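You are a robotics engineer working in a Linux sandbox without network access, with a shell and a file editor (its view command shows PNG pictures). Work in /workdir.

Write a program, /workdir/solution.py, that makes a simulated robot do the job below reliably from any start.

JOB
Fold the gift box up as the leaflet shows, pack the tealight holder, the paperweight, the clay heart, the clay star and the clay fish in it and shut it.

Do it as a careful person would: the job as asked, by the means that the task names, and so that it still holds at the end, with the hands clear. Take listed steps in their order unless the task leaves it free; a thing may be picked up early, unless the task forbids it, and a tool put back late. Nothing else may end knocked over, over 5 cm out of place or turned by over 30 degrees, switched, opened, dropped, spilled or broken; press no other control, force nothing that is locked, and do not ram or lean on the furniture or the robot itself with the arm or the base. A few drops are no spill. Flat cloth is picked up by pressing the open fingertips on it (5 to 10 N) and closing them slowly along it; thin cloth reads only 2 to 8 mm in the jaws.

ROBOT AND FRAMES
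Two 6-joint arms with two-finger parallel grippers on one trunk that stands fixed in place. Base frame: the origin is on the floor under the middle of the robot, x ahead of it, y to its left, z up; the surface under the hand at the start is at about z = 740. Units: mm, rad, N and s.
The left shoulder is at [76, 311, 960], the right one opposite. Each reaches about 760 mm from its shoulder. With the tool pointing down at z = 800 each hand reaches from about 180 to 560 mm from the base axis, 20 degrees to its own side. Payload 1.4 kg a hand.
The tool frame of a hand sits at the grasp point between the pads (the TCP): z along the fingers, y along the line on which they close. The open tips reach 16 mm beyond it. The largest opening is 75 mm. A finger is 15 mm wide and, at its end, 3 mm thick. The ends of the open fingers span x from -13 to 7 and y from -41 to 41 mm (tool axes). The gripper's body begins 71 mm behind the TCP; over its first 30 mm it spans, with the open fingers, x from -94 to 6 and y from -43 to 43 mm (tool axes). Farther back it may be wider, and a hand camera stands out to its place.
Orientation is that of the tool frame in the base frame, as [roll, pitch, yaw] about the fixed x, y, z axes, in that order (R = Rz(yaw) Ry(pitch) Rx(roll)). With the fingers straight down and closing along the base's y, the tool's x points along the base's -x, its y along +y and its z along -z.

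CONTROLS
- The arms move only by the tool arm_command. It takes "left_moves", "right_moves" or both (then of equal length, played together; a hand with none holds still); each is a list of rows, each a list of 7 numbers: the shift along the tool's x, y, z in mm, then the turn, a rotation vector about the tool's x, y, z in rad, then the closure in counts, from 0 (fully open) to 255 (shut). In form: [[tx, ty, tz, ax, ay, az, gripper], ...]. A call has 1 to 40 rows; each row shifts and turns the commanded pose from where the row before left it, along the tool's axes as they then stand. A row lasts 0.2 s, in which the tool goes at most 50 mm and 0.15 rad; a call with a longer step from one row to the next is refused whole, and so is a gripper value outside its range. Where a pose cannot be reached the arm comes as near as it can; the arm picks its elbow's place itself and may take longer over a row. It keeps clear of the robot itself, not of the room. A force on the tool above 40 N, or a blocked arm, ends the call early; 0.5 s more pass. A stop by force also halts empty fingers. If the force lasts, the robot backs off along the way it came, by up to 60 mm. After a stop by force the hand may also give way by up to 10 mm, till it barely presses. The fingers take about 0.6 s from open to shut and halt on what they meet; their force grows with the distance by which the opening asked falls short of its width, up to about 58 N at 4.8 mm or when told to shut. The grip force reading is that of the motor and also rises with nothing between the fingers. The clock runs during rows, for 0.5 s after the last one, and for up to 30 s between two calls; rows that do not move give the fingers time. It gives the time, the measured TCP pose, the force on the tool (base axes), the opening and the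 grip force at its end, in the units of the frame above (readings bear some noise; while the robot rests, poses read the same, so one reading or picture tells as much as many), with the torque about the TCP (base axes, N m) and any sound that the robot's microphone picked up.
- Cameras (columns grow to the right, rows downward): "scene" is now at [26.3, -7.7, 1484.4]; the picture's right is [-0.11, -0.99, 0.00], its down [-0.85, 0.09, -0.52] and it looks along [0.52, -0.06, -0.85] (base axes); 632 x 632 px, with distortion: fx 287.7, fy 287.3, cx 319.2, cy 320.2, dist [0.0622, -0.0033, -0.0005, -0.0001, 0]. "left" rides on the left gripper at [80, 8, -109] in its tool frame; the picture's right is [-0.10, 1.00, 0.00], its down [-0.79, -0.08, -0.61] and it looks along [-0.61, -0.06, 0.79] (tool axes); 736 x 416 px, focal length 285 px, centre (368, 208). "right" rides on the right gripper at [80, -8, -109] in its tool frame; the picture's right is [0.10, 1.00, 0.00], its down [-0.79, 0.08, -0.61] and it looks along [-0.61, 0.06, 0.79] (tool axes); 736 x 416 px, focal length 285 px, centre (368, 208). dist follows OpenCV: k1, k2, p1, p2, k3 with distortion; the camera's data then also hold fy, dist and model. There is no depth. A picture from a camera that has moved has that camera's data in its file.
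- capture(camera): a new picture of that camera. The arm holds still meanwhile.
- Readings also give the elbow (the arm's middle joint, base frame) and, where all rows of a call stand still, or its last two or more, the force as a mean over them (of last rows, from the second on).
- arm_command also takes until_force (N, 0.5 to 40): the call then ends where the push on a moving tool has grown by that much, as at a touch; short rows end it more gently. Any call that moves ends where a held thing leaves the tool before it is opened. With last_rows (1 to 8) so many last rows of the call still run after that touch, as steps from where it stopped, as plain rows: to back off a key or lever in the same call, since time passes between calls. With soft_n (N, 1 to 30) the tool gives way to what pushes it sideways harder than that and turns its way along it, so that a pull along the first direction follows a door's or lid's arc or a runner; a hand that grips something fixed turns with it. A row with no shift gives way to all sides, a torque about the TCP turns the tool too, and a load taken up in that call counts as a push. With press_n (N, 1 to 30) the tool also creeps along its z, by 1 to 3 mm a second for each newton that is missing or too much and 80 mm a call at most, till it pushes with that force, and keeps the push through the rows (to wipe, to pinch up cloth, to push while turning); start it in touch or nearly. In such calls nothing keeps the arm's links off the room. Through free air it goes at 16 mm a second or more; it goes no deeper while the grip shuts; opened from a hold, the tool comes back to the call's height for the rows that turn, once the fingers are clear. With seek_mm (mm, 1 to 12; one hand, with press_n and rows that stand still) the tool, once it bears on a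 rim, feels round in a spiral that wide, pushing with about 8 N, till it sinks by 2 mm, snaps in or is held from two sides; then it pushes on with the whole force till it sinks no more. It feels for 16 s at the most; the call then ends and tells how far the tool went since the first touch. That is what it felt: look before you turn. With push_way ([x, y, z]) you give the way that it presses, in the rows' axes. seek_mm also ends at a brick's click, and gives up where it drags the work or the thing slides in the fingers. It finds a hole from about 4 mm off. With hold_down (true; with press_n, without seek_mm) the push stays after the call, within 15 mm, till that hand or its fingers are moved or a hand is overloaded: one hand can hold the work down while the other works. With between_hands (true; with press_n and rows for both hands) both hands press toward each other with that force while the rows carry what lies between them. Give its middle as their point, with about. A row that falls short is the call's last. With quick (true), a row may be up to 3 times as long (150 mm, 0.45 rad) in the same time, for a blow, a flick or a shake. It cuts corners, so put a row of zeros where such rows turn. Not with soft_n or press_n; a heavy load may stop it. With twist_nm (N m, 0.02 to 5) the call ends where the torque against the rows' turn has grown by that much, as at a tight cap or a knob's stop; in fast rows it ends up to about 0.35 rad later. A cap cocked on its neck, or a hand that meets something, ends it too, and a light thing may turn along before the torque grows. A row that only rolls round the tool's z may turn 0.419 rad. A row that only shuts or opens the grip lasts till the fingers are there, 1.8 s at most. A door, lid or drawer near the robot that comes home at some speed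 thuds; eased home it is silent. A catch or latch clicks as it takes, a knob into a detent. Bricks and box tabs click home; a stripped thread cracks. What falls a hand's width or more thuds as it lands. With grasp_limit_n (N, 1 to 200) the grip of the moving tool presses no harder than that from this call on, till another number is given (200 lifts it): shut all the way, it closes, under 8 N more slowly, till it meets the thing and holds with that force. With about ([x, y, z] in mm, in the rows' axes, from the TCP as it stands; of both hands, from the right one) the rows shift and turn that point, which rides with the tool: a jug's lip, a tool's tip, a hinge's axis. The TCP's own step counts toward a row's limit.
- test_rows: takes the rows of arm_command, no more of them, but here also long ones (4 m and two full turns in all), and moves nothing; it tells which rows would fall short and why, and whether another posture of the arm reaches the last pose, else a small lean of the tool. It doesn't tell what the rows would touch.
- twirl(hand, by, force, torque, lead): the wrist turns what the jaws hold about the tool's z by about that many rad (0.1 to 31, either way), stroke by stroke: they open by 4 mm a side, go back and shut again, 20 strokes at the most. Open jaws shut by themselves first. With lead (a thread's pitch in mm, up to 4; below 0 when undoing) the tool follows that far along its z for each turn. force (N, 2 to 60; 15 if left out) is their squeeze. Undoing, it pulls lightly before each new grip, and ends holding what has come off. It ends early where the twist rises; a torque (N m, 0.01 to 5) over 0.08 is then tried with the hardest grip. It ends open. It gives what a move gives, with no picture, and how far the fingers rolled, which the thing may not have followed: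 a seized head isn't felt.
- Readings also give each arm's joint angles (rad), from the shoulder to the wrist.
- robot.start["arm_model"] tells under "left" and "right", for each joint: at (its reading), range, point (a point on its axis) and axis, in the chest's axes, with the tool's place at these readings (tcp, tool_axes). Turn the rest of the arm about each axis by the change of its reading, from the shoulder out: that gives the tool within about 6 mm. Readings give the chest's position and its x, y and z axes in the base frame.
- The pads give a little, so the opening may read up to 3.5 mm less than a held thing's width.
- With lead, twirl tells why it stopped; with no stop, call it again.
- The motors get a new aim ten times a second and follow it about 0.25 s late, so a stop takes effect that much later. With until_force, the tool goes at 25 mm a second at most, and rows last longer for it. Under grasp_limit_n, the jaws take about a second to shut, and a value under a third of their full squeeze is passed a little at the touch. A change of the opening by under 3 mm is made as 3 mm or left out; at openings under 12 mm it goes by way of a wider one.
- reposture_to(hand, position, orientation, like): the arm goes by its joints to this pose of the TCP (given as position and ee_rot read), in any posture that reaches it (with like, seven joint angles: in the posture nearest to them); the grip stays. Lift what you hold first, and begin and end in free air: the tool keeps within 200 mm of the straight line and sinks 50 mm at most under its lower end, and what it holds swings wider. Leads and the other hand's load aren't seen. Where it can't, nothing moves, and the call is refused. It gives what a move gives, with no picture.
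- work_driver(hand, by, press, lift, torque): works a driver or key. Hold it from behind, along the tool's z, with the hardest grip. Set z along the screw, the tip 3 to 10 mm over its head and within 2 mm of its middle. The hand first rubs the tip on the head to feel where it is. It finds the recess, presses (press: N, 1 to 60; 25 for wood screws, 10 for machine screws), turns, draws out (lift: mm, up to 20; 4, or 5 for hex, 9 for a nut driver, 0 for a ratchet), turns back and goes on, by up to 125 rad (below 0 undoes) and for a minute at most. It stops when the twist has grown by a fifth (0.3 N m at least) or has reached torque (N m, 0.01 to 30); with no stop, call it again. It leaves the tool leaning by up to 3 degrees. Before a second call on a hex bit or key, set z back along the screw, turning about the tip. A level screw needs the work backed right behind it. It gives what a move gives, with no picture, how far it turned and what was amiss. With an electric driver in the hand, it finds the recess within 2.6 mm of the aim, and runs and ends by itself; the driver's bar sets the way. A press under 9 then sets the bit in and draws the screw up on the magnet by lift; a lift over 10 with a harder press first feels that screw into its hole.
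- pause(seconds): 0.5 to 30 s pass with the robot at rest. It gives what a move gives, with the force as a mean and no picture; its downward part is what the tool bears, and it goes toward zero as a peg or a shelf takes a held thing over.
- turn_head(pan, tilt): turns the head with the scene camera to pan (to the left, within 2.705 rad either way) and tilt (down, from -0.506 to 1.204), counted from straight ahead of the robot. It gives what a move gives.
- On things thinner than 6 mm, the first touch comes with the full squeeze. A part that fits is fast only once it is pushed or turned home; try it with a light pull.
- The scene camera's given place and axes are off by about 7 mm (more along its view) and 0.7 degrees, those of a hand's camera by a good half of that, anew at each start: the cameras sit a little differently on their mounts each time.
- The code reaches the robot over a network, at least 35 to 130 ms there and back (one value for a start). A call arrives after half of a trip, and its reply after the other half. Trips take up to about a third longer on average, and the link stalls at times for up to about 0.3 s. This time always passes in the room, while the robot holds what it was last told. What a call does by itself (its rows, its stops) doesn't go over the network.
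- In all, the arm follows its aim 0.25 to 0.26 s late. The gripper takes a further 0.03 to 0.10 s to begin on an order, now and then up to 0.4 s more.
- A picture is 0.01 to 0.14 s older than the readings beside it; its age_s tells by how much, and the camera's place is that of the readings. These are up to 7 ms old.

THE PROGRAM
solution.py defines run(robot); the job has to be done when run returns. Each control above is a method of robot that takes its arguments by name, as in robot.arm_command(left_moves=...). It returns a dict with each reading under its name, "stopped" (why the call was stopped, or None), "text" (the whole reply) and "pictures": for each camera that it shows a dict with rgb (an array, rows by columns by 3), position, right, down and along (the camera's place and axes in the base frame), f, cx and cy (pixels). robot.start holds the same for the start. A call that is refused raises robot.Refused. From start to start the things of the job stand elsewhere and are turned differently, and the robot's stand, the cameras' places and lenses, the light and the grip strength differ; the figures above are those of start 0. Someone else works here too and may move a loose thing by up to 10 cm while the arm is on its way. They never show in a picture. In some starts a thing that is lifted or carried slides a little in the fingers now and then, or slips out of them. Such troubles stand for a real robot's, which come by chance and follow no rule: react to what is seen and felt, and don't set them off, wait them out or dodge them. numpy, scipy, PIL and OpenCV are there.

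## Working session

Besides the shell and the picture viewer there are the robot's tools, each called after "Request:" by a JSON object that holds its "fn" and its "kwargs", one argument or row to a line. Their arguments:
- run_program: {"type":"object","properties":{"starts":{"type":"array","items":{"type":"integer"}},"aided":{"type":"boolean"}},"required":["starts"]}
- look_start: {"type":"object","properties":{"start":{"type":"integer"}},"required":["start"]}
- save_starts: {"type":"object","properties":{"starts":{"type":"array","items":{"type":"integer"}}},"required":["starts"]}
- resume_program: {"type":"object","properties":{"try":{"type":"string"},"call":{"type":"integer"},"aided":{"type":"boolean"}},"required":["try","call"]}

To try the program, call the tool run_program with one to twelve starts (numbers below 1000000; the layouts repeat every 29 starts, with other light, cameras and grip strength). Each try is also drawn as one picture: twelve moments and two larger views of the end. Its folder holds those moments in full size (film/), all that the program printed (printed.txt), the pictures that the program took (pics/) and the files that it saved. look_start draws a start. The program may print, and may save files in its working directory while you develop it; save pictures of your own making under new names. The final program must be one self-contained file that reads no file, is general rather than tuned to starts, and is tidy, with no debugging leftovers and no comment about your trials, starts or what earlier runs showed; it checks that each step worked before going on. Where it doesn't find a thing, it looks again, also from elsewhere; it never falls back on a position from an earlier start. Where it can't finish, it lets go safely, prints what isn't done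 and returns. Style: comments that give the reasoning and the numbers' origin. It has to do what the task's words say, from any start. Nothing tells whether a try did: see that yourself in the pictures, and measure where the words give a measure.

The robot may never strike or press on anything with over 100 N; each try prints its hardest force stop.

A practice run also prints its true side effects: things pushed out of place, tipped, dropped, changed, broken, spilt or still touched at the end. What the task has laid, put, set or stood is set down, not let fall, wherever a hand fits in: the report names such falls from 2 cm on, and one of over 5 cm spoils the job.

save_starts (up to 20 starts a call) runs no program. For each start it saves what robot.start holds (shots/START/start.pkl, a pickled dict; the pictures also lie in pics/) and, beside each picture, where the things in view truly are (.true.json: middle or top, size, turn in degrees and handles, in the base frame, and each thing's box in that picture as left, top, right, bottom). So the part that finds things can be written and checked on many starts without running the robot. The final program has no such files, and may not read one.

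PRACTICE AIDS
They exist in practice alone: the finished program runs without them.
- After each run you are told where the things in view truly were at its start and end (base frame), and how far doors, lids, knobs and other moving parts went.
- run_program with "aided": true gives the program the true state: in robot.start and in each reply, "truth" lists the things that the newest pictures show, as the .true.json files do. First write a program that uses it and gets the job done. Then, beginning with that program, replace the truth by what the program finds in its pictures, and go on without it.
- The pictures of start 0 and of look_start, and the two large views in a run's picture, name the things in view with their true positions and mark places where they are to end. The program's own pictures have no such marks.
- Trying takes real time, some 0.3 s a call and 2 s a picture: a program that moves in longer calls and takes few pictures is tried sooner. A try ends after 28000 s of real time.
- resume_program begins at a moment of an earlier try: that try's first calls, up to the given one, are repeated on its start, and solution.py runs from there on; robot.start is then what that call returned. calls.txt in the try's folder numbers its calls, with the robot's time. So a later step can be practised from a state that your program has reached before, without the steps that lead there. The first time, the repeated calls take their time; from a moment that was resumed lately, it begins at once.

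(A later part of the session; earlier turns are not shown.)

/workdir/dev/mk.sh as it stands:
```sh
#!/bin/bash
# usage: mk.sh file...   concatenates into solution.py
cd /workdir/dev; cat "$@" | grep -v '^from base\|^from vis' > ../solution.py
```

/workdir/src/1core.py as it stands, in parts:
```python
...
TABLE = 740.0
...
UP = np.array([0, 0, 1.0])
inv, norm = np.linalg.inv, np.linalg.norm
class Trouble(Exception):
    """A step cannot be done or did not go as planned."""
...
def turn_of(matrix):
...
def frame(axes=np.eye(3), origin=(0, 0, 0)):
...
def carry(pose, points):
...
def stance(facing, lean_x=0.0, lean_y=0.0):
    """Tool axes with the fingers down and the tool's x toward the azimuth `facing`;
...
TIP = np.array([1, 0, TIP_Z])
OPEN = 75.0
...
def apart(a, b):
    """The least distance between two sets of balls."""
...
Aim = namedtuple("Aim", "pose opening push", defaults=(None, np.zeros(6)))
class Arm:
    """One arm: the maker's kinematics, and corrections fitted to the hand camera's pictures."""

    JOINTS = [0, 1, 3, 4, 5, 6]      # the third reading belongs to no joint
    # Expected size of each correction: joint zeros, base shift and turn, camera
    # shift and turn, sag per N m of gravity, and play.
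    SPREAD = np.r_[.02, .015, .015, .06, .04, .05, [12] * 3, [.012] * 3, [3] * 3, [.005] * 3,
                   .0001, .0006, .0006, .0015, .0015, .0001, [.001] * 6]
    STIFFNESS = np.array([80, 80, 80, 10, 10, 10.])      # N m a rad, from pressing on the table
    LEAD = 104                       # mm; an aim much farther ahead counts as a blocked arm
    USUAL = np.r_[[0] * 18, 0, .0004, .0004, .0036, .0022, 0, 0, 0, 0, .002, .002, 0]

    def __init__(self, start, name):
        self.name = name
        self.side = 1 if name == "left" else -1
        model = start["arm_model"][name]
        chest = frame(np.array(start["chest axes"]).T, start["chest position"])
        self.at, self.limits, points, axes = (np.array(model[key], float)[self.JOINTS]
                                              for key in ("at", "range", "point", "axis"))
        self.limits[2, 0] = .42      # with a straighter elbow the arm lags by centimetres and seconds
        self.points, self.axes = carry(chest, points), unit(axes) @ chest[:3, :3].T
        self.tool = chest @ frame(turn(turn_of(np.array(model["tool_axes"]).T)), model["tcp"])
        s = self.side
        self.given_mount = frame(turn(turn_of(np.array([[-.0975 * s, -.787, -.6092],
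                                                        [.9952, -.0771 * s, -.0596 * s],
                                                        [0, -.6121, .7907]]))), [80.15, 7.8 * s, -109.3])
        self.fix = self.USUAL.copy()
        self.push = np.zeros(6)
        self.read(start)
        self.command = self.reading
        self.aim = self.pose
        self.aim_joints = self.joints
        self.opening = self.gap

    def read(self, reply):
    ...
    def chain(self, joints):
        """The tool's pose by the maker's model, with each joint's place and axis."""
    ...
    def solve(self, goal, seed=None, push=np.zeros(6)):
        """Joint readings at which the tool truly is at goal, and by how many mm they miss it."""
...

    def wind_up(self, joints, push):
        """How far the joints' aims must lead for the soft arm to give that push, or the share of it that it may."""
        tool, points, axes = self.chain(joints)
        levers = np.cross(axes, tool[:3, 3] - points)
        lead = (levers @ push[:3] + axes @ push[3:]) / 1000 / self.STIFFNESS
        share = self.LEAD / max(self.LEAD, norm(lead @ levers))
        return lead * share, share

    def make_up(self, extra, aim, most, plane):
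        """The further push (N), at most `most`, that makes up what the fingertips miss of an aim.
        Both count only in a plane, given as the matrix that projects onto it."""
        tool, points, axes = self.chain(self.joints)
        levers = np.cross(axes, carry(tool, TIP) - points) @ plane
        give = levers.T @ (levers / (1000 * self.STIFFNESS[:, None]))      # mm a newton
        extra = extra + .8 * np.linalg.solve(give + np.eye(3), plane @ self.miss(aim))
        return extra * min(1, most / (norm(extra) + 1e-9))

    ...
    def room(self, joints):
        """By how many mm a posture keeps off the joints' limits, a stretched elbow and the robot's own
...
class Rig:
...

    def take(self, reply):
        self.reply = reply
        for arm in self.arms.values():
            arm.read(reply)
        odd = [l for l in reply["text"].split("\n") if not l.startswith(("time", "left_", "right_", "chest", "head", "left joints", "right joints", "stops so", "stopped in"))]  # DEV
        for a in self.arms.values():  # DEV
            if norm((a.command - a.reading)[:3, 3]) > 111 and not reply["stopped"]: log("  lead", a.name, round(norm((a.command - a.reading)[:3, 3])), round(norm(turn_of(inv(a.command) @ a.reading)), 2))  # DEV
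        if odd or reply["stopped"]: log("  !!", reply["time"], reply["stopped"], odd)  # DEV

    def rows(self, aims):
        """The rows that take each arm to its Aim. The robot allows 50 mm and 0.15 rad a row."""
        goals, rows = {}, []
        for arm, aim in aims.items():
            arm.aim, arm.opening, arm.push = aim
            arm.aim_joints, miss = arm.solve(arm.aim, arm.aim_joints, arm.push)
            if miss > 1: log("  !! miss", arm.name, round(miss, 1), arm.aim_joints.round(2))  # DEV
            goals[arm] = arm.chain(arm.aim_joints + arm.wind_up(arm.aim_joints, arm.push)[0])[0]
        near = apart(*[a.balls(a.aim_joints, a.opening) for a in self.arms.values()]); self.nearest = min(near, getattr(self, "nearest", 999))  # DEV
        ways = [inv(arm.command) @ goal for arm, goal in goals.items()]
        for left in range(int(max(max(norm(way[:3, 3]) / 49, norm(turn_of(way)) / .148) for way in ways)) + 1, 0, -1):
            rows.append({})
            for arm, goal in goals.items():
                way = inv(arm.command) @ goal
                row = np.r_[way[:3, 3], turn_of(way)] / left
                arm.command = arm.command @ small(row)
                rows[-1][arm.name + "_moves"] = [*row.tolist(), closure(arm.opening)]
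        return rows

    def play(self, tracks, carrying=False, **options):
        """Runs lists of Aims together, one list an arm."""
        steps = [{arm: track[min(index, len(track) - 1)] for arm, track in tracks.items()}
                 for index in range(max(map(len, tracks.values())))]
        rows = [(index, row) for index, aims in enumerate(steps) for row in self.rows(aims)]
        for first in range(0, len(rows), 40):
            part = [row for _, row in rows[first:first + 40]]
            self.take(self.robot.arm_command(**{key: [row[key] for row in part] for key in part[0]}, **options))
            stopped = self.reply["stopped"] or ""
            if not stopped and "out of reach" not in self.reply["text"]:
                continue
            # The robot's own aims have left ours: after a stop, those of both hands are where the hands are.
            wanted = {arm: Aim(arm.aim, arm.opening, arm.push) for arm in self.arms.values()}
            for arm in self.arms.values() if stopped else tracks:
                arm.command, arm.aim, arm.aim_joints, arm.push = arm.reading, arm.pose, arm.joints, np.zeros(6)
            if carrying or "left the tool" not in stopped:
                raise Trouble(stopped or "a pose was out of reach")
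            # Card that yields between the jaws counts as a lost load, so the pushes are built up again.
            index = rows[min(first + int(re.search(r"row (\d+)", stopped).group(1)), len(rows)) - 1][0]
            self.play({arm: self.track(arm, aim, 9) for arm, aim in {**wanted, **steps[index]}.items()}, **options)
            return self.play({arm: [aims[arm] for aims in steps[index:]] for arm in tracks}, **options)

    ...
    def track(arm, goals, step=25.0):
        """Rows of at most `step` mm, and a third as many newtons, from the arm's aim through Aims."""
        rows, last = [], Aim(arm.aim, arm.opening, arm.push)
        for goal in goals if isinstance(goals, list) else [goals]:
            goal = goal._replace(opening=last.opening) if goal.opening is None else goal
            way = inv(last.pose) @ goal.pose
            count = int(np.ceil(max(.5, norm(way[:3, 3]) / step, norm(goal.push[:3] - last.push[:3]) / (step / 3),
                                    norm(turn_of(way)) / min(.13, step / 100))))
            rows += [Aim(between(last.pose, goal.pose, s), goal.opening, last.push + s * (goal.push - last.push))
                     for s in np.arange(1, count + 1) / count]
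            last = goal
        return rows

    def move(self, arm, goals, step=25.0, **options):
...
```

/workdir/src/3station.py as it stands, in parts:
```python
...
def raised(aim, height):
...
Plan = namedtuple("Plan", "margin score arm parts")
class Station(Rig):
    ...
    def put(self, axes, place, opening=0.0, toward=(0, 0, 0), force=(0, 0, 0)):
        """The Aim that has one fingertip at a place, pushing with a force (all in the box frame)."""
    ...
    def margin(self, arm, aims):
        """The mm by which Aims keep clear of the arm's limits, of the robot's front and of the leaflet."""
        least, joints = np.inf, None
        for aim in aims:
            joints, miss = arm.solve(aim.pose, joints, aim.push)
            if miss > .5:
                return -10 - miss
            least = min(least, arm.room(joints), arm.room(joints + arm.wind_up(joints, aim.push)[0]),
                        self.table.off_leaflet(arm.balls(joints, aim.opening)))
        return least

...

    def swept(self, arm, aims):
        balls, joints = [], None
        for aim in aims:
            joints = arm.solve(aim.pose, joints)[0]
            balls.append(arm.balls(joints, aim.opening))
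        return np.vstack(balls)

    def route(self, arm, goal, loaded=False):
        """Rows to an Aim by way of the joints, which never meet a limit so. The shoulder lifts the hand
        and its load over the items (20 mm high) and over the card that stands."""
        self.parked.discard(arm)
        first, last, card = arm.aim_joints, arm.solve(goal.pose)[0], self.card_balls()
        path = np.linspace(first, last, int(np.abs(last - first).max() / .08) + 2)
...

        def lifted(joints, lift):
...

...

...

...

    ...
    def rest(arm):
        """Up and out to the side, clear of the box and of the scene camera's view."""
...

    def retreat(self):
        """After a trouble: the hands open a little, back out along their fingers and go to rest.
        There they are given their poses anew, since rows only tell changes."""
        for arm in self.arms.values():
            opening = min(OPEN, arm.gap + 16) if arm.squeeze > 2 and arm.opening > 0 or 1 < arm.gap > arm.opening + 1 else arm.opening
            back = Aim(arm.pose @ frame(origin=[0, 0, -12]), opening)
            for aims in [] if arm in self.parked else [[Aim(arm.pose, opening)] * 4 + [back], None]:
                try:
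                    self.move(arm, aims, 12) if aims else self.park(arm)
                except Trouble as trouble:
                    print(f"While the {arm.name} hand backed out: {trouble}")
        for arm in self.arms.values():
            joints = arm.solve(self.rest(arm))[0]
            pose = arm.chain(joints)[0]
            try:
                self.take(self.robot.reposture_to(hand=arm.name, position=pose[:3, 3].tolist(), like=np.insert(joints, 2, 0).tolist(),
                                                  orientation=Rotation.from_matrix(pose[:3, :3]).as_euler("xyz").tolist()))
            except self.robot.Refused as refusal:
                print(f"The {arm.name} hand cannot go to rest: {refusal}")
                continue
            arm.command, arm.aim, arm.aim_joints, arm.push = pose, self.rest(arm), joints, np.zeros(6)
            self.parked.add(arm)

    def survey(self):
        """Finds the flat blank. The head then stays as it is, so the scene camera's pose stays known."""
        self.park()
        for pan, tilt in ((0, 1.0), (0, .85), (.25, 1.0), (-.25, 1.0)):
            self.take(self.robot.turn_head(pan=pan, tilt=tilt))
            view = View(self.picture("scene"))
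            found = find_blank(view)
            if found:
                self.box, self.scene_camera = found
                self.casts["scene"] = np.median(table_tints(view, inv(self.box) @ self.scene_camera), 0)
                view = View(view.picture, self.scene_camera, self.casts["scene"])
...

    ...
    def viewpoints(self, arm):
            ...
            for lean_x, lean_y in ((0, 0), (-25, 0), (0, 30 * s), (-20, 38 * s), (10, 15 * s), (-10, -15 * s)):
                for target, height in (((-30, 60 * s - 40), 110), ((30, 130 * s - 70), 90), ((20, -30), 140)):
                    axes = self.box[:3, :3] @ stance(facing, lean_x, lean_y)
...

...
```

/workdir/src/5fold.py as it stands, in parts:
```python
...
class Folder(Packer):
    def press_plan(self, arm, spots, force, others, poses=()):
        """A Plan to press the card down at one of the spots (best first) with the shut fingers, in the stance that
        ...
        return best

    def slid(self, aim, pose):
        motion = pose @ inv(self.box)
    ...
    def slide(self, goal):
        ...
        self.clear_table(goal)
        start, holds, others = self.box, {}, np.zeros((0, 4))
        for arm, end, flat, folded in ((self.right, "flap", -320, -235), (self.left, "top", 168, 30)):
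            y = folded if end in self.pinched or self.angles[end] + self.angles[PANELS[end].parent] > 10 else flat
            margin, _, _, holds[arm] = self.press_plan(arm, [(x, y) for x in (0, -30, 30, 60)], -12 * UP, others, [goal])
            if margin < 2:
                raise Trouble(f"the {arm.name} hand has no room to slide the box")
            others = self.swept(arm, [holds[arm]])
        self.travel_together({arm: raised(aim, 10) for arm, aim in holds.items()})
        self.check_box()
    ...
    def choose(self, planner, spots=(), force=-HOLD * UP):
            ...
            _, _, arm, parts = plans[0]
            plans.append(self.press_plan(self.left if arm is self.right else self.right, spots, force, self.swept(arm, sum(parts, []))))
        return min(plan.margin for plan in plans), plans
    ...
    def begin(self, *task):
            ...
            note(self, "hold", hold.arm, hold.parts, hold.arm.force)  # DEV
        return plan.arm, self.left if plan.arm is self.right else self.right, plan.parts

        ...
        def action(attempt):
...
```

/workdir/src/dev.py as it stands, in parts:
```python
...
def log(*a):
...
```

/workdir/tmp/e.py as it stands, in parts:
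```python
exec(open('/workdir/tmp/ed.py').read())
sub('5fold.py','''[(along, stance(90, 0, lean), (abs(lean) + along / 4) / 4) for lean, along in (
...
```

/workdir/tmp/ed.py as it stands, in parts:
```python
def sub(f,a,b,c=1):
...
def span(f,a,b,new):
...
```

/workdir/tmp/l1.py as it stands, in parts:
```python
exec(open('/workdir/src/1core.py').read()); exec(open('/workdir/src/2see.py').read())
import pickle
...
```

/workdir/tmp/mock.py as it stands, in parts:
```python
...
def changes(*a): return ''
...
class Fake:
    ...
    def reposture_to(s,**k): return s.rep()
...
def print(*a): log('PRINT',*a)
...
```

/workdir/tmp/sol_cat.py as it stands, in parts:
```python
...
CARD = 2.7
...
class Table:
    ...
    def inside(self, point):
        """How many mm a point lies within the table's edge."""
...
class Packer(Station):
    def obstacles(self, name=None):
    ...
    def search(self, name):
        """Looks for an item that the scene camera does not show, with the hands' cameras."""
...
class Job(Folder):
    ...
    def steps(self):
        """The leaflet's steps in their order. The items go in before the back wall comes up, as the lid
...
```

```bash
cd /workdir && cat tmp/ed.py && cp -r src tmp/src_072 && python - <<'EOF'
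exec(open('tmp/ed.py').read())
F='src/1core.py'
sub(F,'''    LEAD = 104                       # mm; an aim much farther ahead counts as a blocked arm
''','')
span(F,'    def wind_up(self, joints, push):','    def make_up(','''    def wound(self, joints, push):
        """The joints' aims at which the soft arm gives that push."""
        tool, points, axes = self.chain(joints)
        return joints + (np.cross(axes, tool[:3, 3] - points) @ push[:3] + axes @ push[3:]) / 1000 / self.STIFFNESS

    def lasting(self, aim, joints=None):
        """The Aim with no more of its push than may outlast a call: an arm that ends one more than
        about 50 mm, and 3.3 mm a newton, short of its aim counts as blocked."""
        if not aim.push.any():
            return aim
        joints = self.solve(aim.pose, self.aim_joints)[0] if joints is None else joints
        lead = norm((self.chain(self.wound(joints, aim.push))[0] - self.chain(joints)[0])[:3, 3])
        return aim._replace(push=aim.push * 40 / max(40, lead - 3.2 * norm(aim.push[:3])))

''')
sub(F,'''            goals[arm] = arm.chain(arm.aim_joints + arm.wind_up(arm.aim_joints, arm.push)[0])[0]''','''            goals[arm] = arm.chain(arm.wound(arm.aim_joints, arm.push))[0]''')
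sub(F,'''        for a in self.arms.values():  # DEV
            if norm((a.command - a.reading)[:3, 3]) > 111 and not reply["stopped"]: log("  lead", a.name, round(norm((a.command - a.reading)[:3, 3])), round(norm(turn_of(inv(a.command) @ a.reading)), 2))  # DEV
        if odd or reply["stopped"]: log("  !!", reply["time"], reply["stopped"], odd)  # DEV
''','''        if odd or reply["stopped"]: log("  !!", reply["time"], reply["stopped"], odd, *[f"{a.name} {norm((a.command - a.reading)[:3, 3]):.0f} mm {norm(a.push[:3]):.0f} N" for a in self.arms.values()])  # DEV
''')
span(F,'''            # The robot's own aims have left ours''','''            self.play({arm: self.track(arm, aim, 9)''','''            # The robot's own aims have left ours. After a stop, those of both hands are where the hands are;
            # after a row that fell short, they lead the hands by the push of that row.
            wanted = {arm: Aim(arm.aim, arm.opening, arm.push) for arm in self.arms.values()}
            row = int(re.search(r"row (\\d+)", stopped or self.reply["text"].split("out of reach")[1]).group(1))
            index = rows[min(first + row, len(rows)) - 1][0]
            for arm in self.arms.values() if stopped else tracks:
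                arm.settle(np.zeros(6) if stopped else steps[index][arm].push)
            if carrying or "left the tool" not in stopped:
                raise Trouble(stopped or "a pose was out of reach")
            # Card that yields between the jaws counts as a lost load, so the pushes are built up again.
''')
sub(F,'''    def make_up(self, extra, aim, most, plane):''','''    def settle(self, push=np.zeros(6)):
        """Takes the robot's aim to be where the hand is, with that push."""
        self.aim, self.aim_joints, self.push = self.pose, self.joints, push
        self.command = self.chain(self.wound(self.joints, push))[0] @ inv(self.chain(self.joints)[0]) @ self.reading

    def make_up(self, extra, aim, most, plane):''')
sub(F,'''        self.command = self.reading
        self.aim = self.pose
        self.aim_joints = self.joints
        self.opening = self.gap
''','''        self.settle()
        self.opening = self.gap
''')
sub(F,'''        rows, last = [], Aim(arm.aim, arm.opening, arm.push)
        for goal in goals if isinstance(goals, list) else [goals]:
''','''        rows, last, goals = [], Aim(arm.aim, arm.opening, arm.push), goals if isinstance(goals, list) else [goals]
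        for goal in goals[:-1] + [arm.lasting(goals[-1])]:
''')
F='src/3station.py'
sub(F,'arm.room(joints + arm.wind_up(joints, aim.push)[0])','arm.room(arm.wound(joints, aim.push))')
span(F,'    def swept(self, arm, aims):','    def route(','''    def swept(self, arm, aims, wound=False):
        """The balls that cover an arm at some Aims; with `wound`, where the robot aims it for their pushes."""
        balls, joints = [], None
        for aim in aims:
            joints = arm.solve(aim.pose, joints)[0]
            balls.append(arm.balls(arm.wound(joints, wound * aim.push), aim.opening))
        return np.vstack(balls)

''')
span(F,'    def retreat(self):','    def survey(','''    def retreat(self):
        """After a trouble: the hands open a little, back out along their fingers, rise and go to rest.
        There they are given their poses anew, since rows only tell changes."""
        def safely(action, *arguments):
            try:
                action(*arguments)
            except (Trouble, self.robot.Refused) as trouble:
                print(f"While the hands backed out: {trouble}")

        def back_out(arm):
            gripping = arm.squeeze > 2 and arm.opening > 0 or 1 < arm.gap > arm.opening + 1
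            here = Aim(arm.pose, min(OPEN, arm.gap + 16) if gripping else arm.opening)
            back = here._replace(pose=here.pose @ frame(origin=[0, 0, -12]))
            self.move(arm, [here] * 4 + [back, raised(back, 45)], 12)
            arm.settle()

        def set_anew(arm):
            joints = arm.solve(self.rest(arm))[0]
            pose = arm.chain(joints)[0]
            self.take(self.robot.reposture_to(hand=arm.name, position=pose[:3, 3].tolist(), like=np.insert(joints, 2, 0).tolist(),
                                              orientation=Rotation.from_matrix(pose[:3, :3]).as_euler("xyz").tolist()))
            arm.command, arm.aim, arm.aim_joints, arm.push = pose, self.rest(arm), joints, np.zeros(6)
            self.parked.add(arm)

        # The hand that holds the card down lets go last.
        for arm in sorted(set(self.arms.values()) - self.parked, key=lambda arm: (norm(arm.push[:3]), arm.name)):
            safely(back_out, arm)
        for arms in ((), (self.right,), (self.left,), (self.right,)):
            safely(self.park, *arms)
        for arm in self.arms.values():
            safely(set_anew, arm)

''')
sub(F,'''((20, -30), 140)):''','''((20, -30), 140), ((-60, -110 * s - 30), 100)):''')
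F='src/5fold.py'
span(F,'    def press_plan(','    def slid(','''    def press_plan(self, arm, spots, force, beside=None, poses=()):
        """A Plan to press the card down at one of the spots (best first) with the shut fingers, in the stance that
        keeps farthest from the other arm at the Aims `beside`; with `poses`, also when the box has slid to those."""
        things, best = self.obstacles(), Plan(-99, -99, arm, None)
        # The robot keeps its own arms apart by their aims, which lead the hands.
        other, others_aims = (self.swept(self.other(arm), beside, wound) if beside else np.zeros((0, 4)) for wound in (False, True))
        for (rank, spot), facing, (lean_x, lean_y) in product(enumerate(spots), (180, 150, 210, 120, 240), (
                (0, 10), (0, 25), (0, 35), (-18, 20), (18, 20), (-15, 33), (-30, 10))):
            aim = self.put(stance(facing, lean_x, lean_y * arm.side), np.r_[spot, CARD], force=force)
            joints = arm.solve(aim.pose)[0]
            aim = arm.lasting(aim, joints)
            aims, wound, balls = [aim] + [self.slid(aim, pose) for pose in poses], arm.wound(joints, aim.push), arm.balls(joints, 0)
            # A wrist that is wound up far makes the fingertip wander, and takes from the push.
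            dislike = 25 * np.abs(wound - joints)[3:].sum() + 30 * (1 - norm(aim.push[:3]) / norm(force)) + rank
            margin = min(30, apart(balls, other), apart(arm.balls(wound, 0), others_aims) - 4, 3 * apart(balls, things),
                         3 * (balls[:, 2] - balls[:, 3] - TABLE + 10).min(), *(3 * self.table.inside(carry(a.pose, TIP)) - 20 for a in aims))
            if margin - dislike > best.score:
                margin = min(margin, 2 * self.margin(arm, aims))
                best = max(best, Plan(margin, margin - dislike, arm, aim), key=lambda plan: plan.score)
        return best

''')
sub(F,'''        start, holds, others = self.box, {}, np.zeros((0, 4))
''','''        start, holds = self.box, {}
''')
sub(F,'''-12 * UP, others, [goal])''','''-12 * UP, list(holds.values()), [goal])''')
sub(F,'''            others = self.swept(arm, [holds[arm]])
''','')
sub(F,'''            plans.append(self.press_plan(self.left if arm is self.right else self.right, spots, force, self.swept(arm, sum(parts, []))))''','''            plans.append(self.press_plan(self.other(arm), spots, force, sum(parts, [])))''')
sub(F,'''        return plan.arm, self.left if plan.arm is self.right else self.right, plan.parts''','''        return plan.arm, self.other(plan.arm), plan.parts''')
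sub('src/1core.py','''    def take(self, reply):''','''    def other(self, arm):
        return self.left if arm is self.right else self.right

    def take(self, reply):''')
EOF
grep -n "wind_up\|LEAD" src/*.py
```

```text
def sub(f,a,b,c=1):
    f='/workdir/src/'+f; s=open(f).read(); assert a in s,(f,a[:60]); open(f,'w').write(s.replace(a,b) if c==0 else s.replace(a,b,c))
def span(f,a,b,new):
    f='/workdir/src/'+f; s=open(f).read(); i=s.index(a); k=s.index(b,i) if b else len(s); open(f,'w').write(s[:i]+new+s[k:])
src/1core.py:112:    LEAD = 104                       # mm; an aim much farther ahead counts as a blocked arm
src/1core.py:200:    def wind_up(self, joints, push):
src/1core.py:205:        share = self.LEAD / max(self.LEAD, norm(lead @ levers))
src/1core.py:271:            goals[arm] = arm.chain(arm.aim_joints + arm.wind_up(arm.aim_joints, arm.push)[0])[0]
src/3station.py:49:            least = min(least, arm.room(joints), arm.room(joints + arm.wind_up(joints, aim.push)[0]),
src/5fold.py:39:            (lead, share), balls = arm.wind_up(joints, aim.push), arm.balls(joints, 0)Traceback (most recent call last):
  File "<stdin>", line 3, in <module>
  File "<string>", line 3, in sub
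FileNotFoundError: [Errno 2] No such file or directory: '/workdir/src/src/1core.py'
```

```bash
cd /workdir; ls; wc -l src/*.py; cat tmp/ed.py; cat src/mk.sh; cat src/1core.py
```

```text
dev
pics
runs
shots
solution.py
src
start0
tmp
   340 src/1core.py
   460 src/2see.py
   251 src/3station.py
   237 src/4pack.py
   454 src/5fold.py
   167 src/6lid.py
    13 src/7main.py
    61 src/dev.py
  1983 total

def sub(f,a,b,c=1):
    f='/workdir/src/'+f; s=open(f).read(); assert a in s,(f,a[:60]); open(f,'w').write(s.replace(a,b) if c==0 else s.replace(a,b,c))
def span(f,a,b,new):
    f='/workdir/src/'+f; s=open(f).read(); i=s.index(a); k=s.index(b,i) if b else len(s); open(f,'w').write(s[:i]+new+s[k:])
#!/bin/bash
# mk.sh [UPTO [RUN INDEX]]  dev build (EXP=file appends an experiment);   mk.sh final  -> clean solution.py
cd /workdir/src
if [ "$1" = final ]; then cat [1-7]*.py | grep -v '# DEV' > ../solution.py; exit; fi
{ cat [1-6]*.py dev.py; echo "UPTO = ${1:-None}"; [ -n "$2" ] && echo "FROM = ('$2', $3)" || echo "FROM = None"; [ -n "$EXP" ] && cat ../$EXP; } > ../solution.py
exit 0
import re
from collections import namedtuple
from functools import partial
from itertools import product

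import cv2
import numpy as np
from scipy.ndimage import maximum_filter1d
from scipy.optimize import least_squares
from scipy.spatial.distance import cdist
from scipy.spatial.transform import Rotation

TABLE = 740.0
HANDS = ("left", "right")
UP = np.array([0, 0, 1.0])
inv, norm = np.linalg.inv, np.linalg.norm


class Trouble(Exception):
    """A step cannot be done or did not go as planned."""


# ---------------------------------------------------------------- geometry

def turn(vector):
    return Rotation.from_rotvec(np.asarray(vector, float)).as_matrix()


def turn_of(matrix):
    return Rotation.from_matrix(matrix[:3, :3]).as_rotvec()


def about(axis, degrees):
    return turn(np.radians(degrees) * np.eye(3)["xyz".index(axis)])


def frame(axes=np.eye(3), origin=(0, 0, 0)):
    pose = np.eye(4)
    pose[:3, :3] = axes
    pose[:3, 3] = origin
    return pose


def small(x):
    return frame(turn(x[3:6]), x[:3])


def carry(pose, points):
    return np.asarray(points, float) @ pose[:3, :3].T + pose[:3, 3]


def unit(vector):
    vector = np.asarray(vector, float)
    return vector / norm(vector, axis=-1, keepdims=True)


def on_table(x, y, yaw):
    return frame(turn([0, 0, yaw]), [x, y, TABLE])


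def yaw_of(pose):
    return np.arctan2(pose[1, 0], pose[0, 0])


def between(a, b, share):
    return frame(a[:3, :3] @ turn(share * turn_of(a[:3, :3].T @ b[:3, :3])),
                 a[:3, 3] + share * (b[:3, 3] - a[:3, 3]))


def stance(facing, lean_x=0.0, lean_y=0.0):
    """Tool axes with the fingers down and the tool's x toward the azimuth `facing`;
    the wrist then leans toward +x and +y by the given degrees."""
    return about("y", lean_x) @ about("x", -lean_y) @ about("z", facing) @ np.diag([1.0, -1.0, -1.0])


# -------------------------------------------------------------------- arms

# The fingertip as the hand cameras show it (tool axes): 11 mm wide, 2.7 mm thick.
TIP_FRONT, TIP_BACK, TIP_Z, TIP_THICK = 6.5, -4.8, 14.8, 2.7
TIP = np.array([1, 0, TIP_Z])
OPEN = 75.0


def hand_balls(opening):
    """Balls (x, y, z, radius; tool axes) that cover a hand, measured in the other hand's pictures."""
    finger = np.array([(1, 1.5, 9, 6), (-3, 3, -4, 10), (-9, 6, -22, 16), (-10, 14, -44, 18), (-38, 14, -47, 17),
                       (-8, 16, -62, 18), (-41, 16, -62, 18), (-74, 16, -62, 18)]) + [0, opening / 2, 0, 0]
    body = [(x, y, -76, 21) for x in (-76, -44, -12) for y in (-25, 25)] \
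        + [(-44, 0, z, 34) for z in (-105, -135, -165, -195)] \
        + [(x, 0, -122, 9) for x in (5, 25, 45, 65)] + [(87, 0, -121, 23)]
    return np.vstack([finger, finger * [1, -1, 1, 1], body])


def apart(a, b):
    """The least distance between two sets of balls."""
    return (cdist(a[:, :3], b[:, :3]) - a[:, 3:] - b[:, 3]).min(initial=999)


# One row's aim: the tool's true pose, the opening, and the push (N, and N mm about the TCP).
Aim = namedtuple("Aim", "pose opening push", defaults=(None, np.zeros(6)))


class Arm:
    """One arm: the maker's kinematics, and corrections fitted to the hand camera's pictures."""

    JOINTS = [0, 1, 3, 4, 5, 6]      # the third reading belongs to no joint
    # Expected size of each correction: joint zeros, base shift and turn, camera
    # shift and turn, sag per N m of gravity, and play.
    SPREAD = np.r_[.02, .015, .015, .06, .04, .05, [12] * 3, [.012] * 3, [3] * 3, [.005] * 3,
                   .0001, .0006, .0006, .0015, .0015, .0001, [.001] * 6]
    STIFFNESS = np.array([80, 80, 80, 10, 10, 10.])      # N m a rad, from pressing on the table
    LEAD = 104                       # mm; an aim much farther ahead counts as a blocked arm
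    USUAL = np.r_[[0] * 18, 0, .0004, .0004, .0036, .0022, 0, 0, 0, 0, .002, .002, 0]

    def __init__(self, start, name):
        self.name = name
        self.side = 1 if name == "left" else -1
        model = start["arm_model"][name]
        chest = frame(np.array(start["chest axes"]).T, start["chest position"])
        self.at, self.limits, points, axes = (np.array(model[key], float)[self.JOINTS]
                                              for key in ("at", "range", "point", "axis"))
        self.limits[2, 0] = .42      # with a straighter elbow the arm lags by centimetres and seconds
        self.points, self.axes = carry(chest, points), unit(axes) @ chest[:3, :3].T
        self.tool = chest @ frame(turn(turn_of(np.array(model["tool_axes"]).T)), model["tcp"])
        s = self.side
        self.given_mount = frame(turn(turn_of(np.array([[-.0975 * s, -.787, -.6092],
                                                        [.9952, -.0771 * s, -.0596 * s],
                                                        [0, -.6121, .7907]]))), [80.15, 7.8 * s, -109.3])
        self.fix = self.USUAL.copy()
        self.push = np.zeros(6)
        self.read(start)
        self.command = self.reading
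        self.aim = self.pose
        self.aim_joints = self.joints
        self.opening = self.gap

    def read(self, reply):
        self.joints = np.array(reply[self.name + "_joint angles"], float)[self.JOINTS]
        self.reading = frame(Rotation.from_euler("xyz", reply[self.name + "_ee_rot"]).as_matrix(),
                             reply[self.name + "_position"])
        self.gap = reply[self.name + "_finger_gap"]
        self.force = np.array(reply[self.name + "_ft_force"], float)
        self.squeeze = reply[self.name + "_finger_force"]

    def chain(self, joints):
        """The tool's pose by the maker's model, with each joint's place and axis."""
        pose, points, axes = np.eye(4), [], []
        for point, axis, r in zip(self.points, self.axes, turn(self.axes * (joints - self.at)[:, None])):
            points.append(pose[:3, :3] @ point + pose[:3, 3])
            axes.append(pose[:3, :3] @ axis)
            pose = pose @ frame(r, point - r @ point)
        return pose @ self.tool, np.array(points), np.array(axes)

    def gravity(self, joints, push=np.zeros(6)):
        """The load on each joint (N m): gravity, from rough link masses, less the tool's push."""
        tool, p, axes = self.chain(joints)
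        centres = np.array([p[0], (p[1] + p[2]) / 2, (p[2] + p[3]) / 2, p[4], p[5], (p[5] + tool[:3, 3]) / 2])
        weights = np.triu(np.tile(9.81e-3 * np.array([0, 1.4, 1.0, .45, .4, .7]), (6, 1)))
        levers = weights @ centres - weights.sum(1)[:, None] * p
        return levers[:, 0] * axes[:, 1] - levers[:, 1] * axes[:, 0] \
            - (np.cross(axes, tool[:3, 3] - p) @ push[:3] + axes @ push[3:]) / 1000

    def bend(self, joints, fix, torque=None):
        torque = self.gravity(joints) if torque is None else torque
        return fix[:6] + fix[18:24] * torque + fix[24:30] * np.tanh(torque / .1)

    def seat(self, fix):
        return frame(origin=self.points[0]) @ small(fix[6:12]) @ frame(origin=-self.points[0])

    def true_pose(self, joints, fix=None, torque=None):
        fix = self.fix if fix is None else fix
        return self.seat(fix) @ self.chain(joints + self.bend(joints, fix, torque))[0]

    @property
    def pose(self):
        """Where the tool truly is. The pose reading is finer than the joint readings."""
        return self.true_pose(self.joints, torque=self.gravity(self.joints, self.push)) \
            @ inv(self.chain(self.joints)[0]) @ self.reading

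    @property
    def mount(self):
        return self.given_mount @ small(self.fix[12:18])

    def solve(self, goal, seed=None, push=np.zeros(6)):
        """Joint readings at which the tool truly is at goal, and by how many mm they miss it."""
        joints = np.array([0, .8, 1.3, .8, 1.57, 0]) if seed is None else seed.copy()
        goal = inv(self.seat(self.fix)) @ goal
        for step in range(50):
            if step < 3 or step % 4 == 0:
                bend = self.bend(joints, self.fix, self.gravity(joints, push))
            tool, points, axes = self.chain(joints + bend)
            miss = np.r_[goal[:3, 3] - tool[:3, 3], 200 * turn_of(goal[:3, :3] @ tool[:3, :3].T)]
            if norm(miss) < .03:
                break
            slope = np.vstack([np.cross(axes, tool[:3, 3] - points).T, 200 * axes.T])
            change = np.linalg.solve(slope.T @ slope + (10 + miss @ miss / 2) * np.eye(6), slope.T @ miss)
            joints = np.clip(joints + change, *self.limits.T)
        return joints, norm(miss)

    def wind_up(self, joints, push):
        """How far the joints' aims must lead for the soft arm to give that push, or the share of it that it may."""
        tool, points, axes = self.chain(joints)
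        levers = np.cross(axes, tool[:3, 3] - points)
        lead = (levers @ push[:3] + axes @ push[3:]) / 1000 / self.STIFFNESS
        share = self.LEAD / max(self.LEAD, norm(lead @ levers))
        return lead * share, share

    def make_up(self, extra, aim, most, plane):
        """The further push (N), at most `most`, that makes up what the fingertips miss of an aim.
        Both count only in a plane, given as the matrix that projects onto it."""
        tool, points, axes = self.chain(self.joints)
        levers = np.cross(axes, carry(tool, TIP) - points) @ plane
        give = levers.T @ (levers / (1000 * self.STIFFNESS[:, None]))      # mm a newton
        extra = extra + .8 * np.linalg.solve(give + np.eye(3), plane @ self.miss(aim))
        return extra * min(1, most / (norm(extra) + 1e-9))

    def miss(self, aim):
        return carry(aim.pose, TIP) - carry(self.pose, TIP)

    def balls(self, joints, opening):
        """Balls that cover the hand, the wrist and the forearm."""
        tool, p, _ = self.chain(joints + self.bend(joints, self.fix))
        hand = hand_balls(opening)
        arm = [p[2] + s * (p[3] - p[2]) for s in np.linspace(0, 1, 7)] + [p[4], (p[3] + p[4]) / 2]
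        centres = carry(self.seat(self.fix), np.vstack([carry(tool, hand[:, :3]), arm]))
        return np.c_[centres, np.r_[hand[:, 3], [50] * 9]]

    def room(self, joints):
        """By how many mm a posture keeps off the joints' limits, a stretched elbow and the robot's own
        front. That front is at x = 157 up to z = 915, and the robot keeps even an open hand off it."""
        limits = np.minimum(joints - self.limits[:, 0], self.limits[:, 1] - joints) @ np.diag([100, 100, 45, 100, 100, 100])
        hand = hand_balls(OPEN)
        x, _, z = carry(self.chain(joints)[0], hand[:, :3]).T - hand[:, 3]
        return min(*limits, np.maximum(x - 157, z - 915).min())


def pushing(aim, extra):
    """The Aim with a further push at the fingertips."""
    return aim._replace(push=aim.push + np.r_[extra, np.cross(aim.pose[:3, :3] @ TIP, extra)])


def closure(opening):
    return float(np.clip(255 * (1 - opening / OPEN), 0, 255))


class Rig:
    """Moves the hands through true poses and keeps the readings."""

    def __init__(self, robot):
        self.robot = robot
        self.arms = {name: Arm(robot.start, name) for name in HANDS}
        self.left, self.right = self.arms["left"], self.arms["right"]
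        self.reply = robot.start

    def take(self, reply):
        self.reply = reply
        for arm in self.arms.values():
            arm.read(reply)
        odd = [l for l in reply["text"].split("\n") if not l.startswith(("time", "left_", "right_", "chest", "head", "left joints", "right joints", "stops so", "stopped in"))]  # DEV
        for a in self.arms.values():  # DEV
            if norm((a.command - a.reading)[:3, 3]) > 111 and not reply["stopped"]: log("  lead", a.name, round(norm((a.command - a.reading)[:3, 3])), round(norm(turn_of(inv(a.command) @ a.reading)), 2))  # DEV
        if odd or reply["stopped"]: log("  !!", reply["time"], reply["stopped"], odd)  # DEV

    def rows(self, aims):
        """The rows that take each arm to its Aim. The robot allows 50 mm and 0.15 rad a row."""
        goals, rows = {}, []
        for arm, aim in aims.items():
            arm.aim, arm.opening, arm.push = aim
            arm.aim_joints, miss = arm.solve(arm.aim, arm.aim_joints, arm.push)
            if miss > 1: log("  !! miss", arm.name, round(miss, 1), arm.aim_joints.round(2))  # DEV
            goals[arm] = arm.chain(arm.aim_joints + arm.wind_up(arm.aim_joints, arm.push)[0])[0]
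        near = apart(*[a.balls(a.aim_joints, a.opening) for a in self.arms.values()]); self.nearest = min(near, getattr(self, "nearest", 999))  # DEV
        ways = [inv(arm.command) @ goal for arm, goal in goals.items()]
        for left in range(int(max(max(norm(way[:3, 3]) / 49, norm(turn_of(way)) / .148) for way in ways)) + 1, 0, -1):
            rows.append({})
            for arm, goal in goals.items():
                way = inv(arm.command) @ goal
                row = np.r_[way[:3, 3], turn_of(way)] / left
                arm.command = arm.command @ small(row)
                rows[-1][arm.name + "_moves"] = [*row.tolist(), closure(arm.opening)]
        return rows

    def play(self, tracks, carrying=False, **options):
        """Runs lists of Aims together, one list an arm."""
        steps = [{arm: track[min(index, len(track) - 1)] for arm, track in tracks.items()}
                 for index in range(max(map(len, tracks.values())))]
        rows = [(index, row) for index, aims in enumerate(steps) for row in self.rows(aims)]
        for first in range(0, len(rows), 40):
            part = [row for _, row in rows[first:first + 40]]
            self.take(self.robot.arm_command(**{key: [row[key] for row in part] for key in part[0]}, **options))
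            stopped = self.reply["stopped"] or ""
            if not stopped and "out of reach" not in self.reply["text"]:
                continue
            # The robot's own aims have left ours: after a stop, those of both hands are where the hands are.
            wanted = {arm: Aim(arm.aim, arm.opening, arm.push) for arm in self.arms.values()}
            for arm in self.arms.values() if stopped else tracks:
                arm.command, arm.aim, arm.aim_joints, arm.push = arm.reading, arm.pose, arm.joints, np.zeros(6)
            if carrying or "left the tool" not in stopped:
                raise Trouble(stopped or "a pose was out of reach")
            # Card that yields between the jaws counts as a lost load, so the pushes are built up again.
            index = rows[min(first + int(re.search(r"row (\d+)", stopped).group(1)), len(rows)) - 1][0]
            self.play({arm: self.track(arm, aim, 9) for arm, aim in {**wanted, **steps[index]}.items()}, **options)
            return self.play({arm: [aims[arm] for aims in steps[index:]] for arm in tracks}, **options)

    @staticmethod
    def track(arm, goals, step=25.0):
        """Rows of at most `step` mm, and a third as many newtons, from the arm's aim through Aims."""
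        rows, last = [], Aim(arm.aim, arm.opening, arm.push)
        for goal in goals if isinstance(goals, list) else [goals]:
            goal = goal._replace(opening=last.opening) if goal.opening is None else goal
            way = inv(last.pose) @ goal.pose
            count = int(np.ceil(max(.5, norm(way[:3, 3]) / step, norm(goal.push[:3] - last.push[:3]) / (step / 3),
                                    norm(turn_of(way)) / min(.13, step / 100))))
            rows += [Aim(between(last.pose, goal.pose, s), goal.opening, last.push + s * (goal.push - last.push))
                     for s in np.arange(1, count + 1) / count]
            last = goal
        return rows

    def move(self, arm, goals, step=25.0, **options):
        self.play({arm: self.track(arm, goals, step)}, **options)

    def steer(self, arm, aims, most, crease, step=8):
        """Goes through pushing Aims. The card never resists quite as foreseen, so what the fingertips
        miss across the crease is made up by a further push of at most `most` N."""
        extra, across = np.zeros(3), np.eye(3) - np.outer(crease, crease)
        for aim in aims:
            for _ in range(3):
                self.move(arm, pushing(aim, extra), step)
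                note(self, "steer", arm, aim, extra)  # DEV
                spent, extra = norm(extra) > most - .1, arm.make_up(extra, aim, most, across)
                if spent or norm(across @ arm.miss(aim)) < 6:
                    break

    def wait(self, seconds):
        self.take(self.robot.pause(seconds=seconds))

    def picture(self, camera):
        reply = self.robot.capture(camera=camera)
        keep(self, camera, reply)  # DEV
        return reply["pictures"][camera]
```

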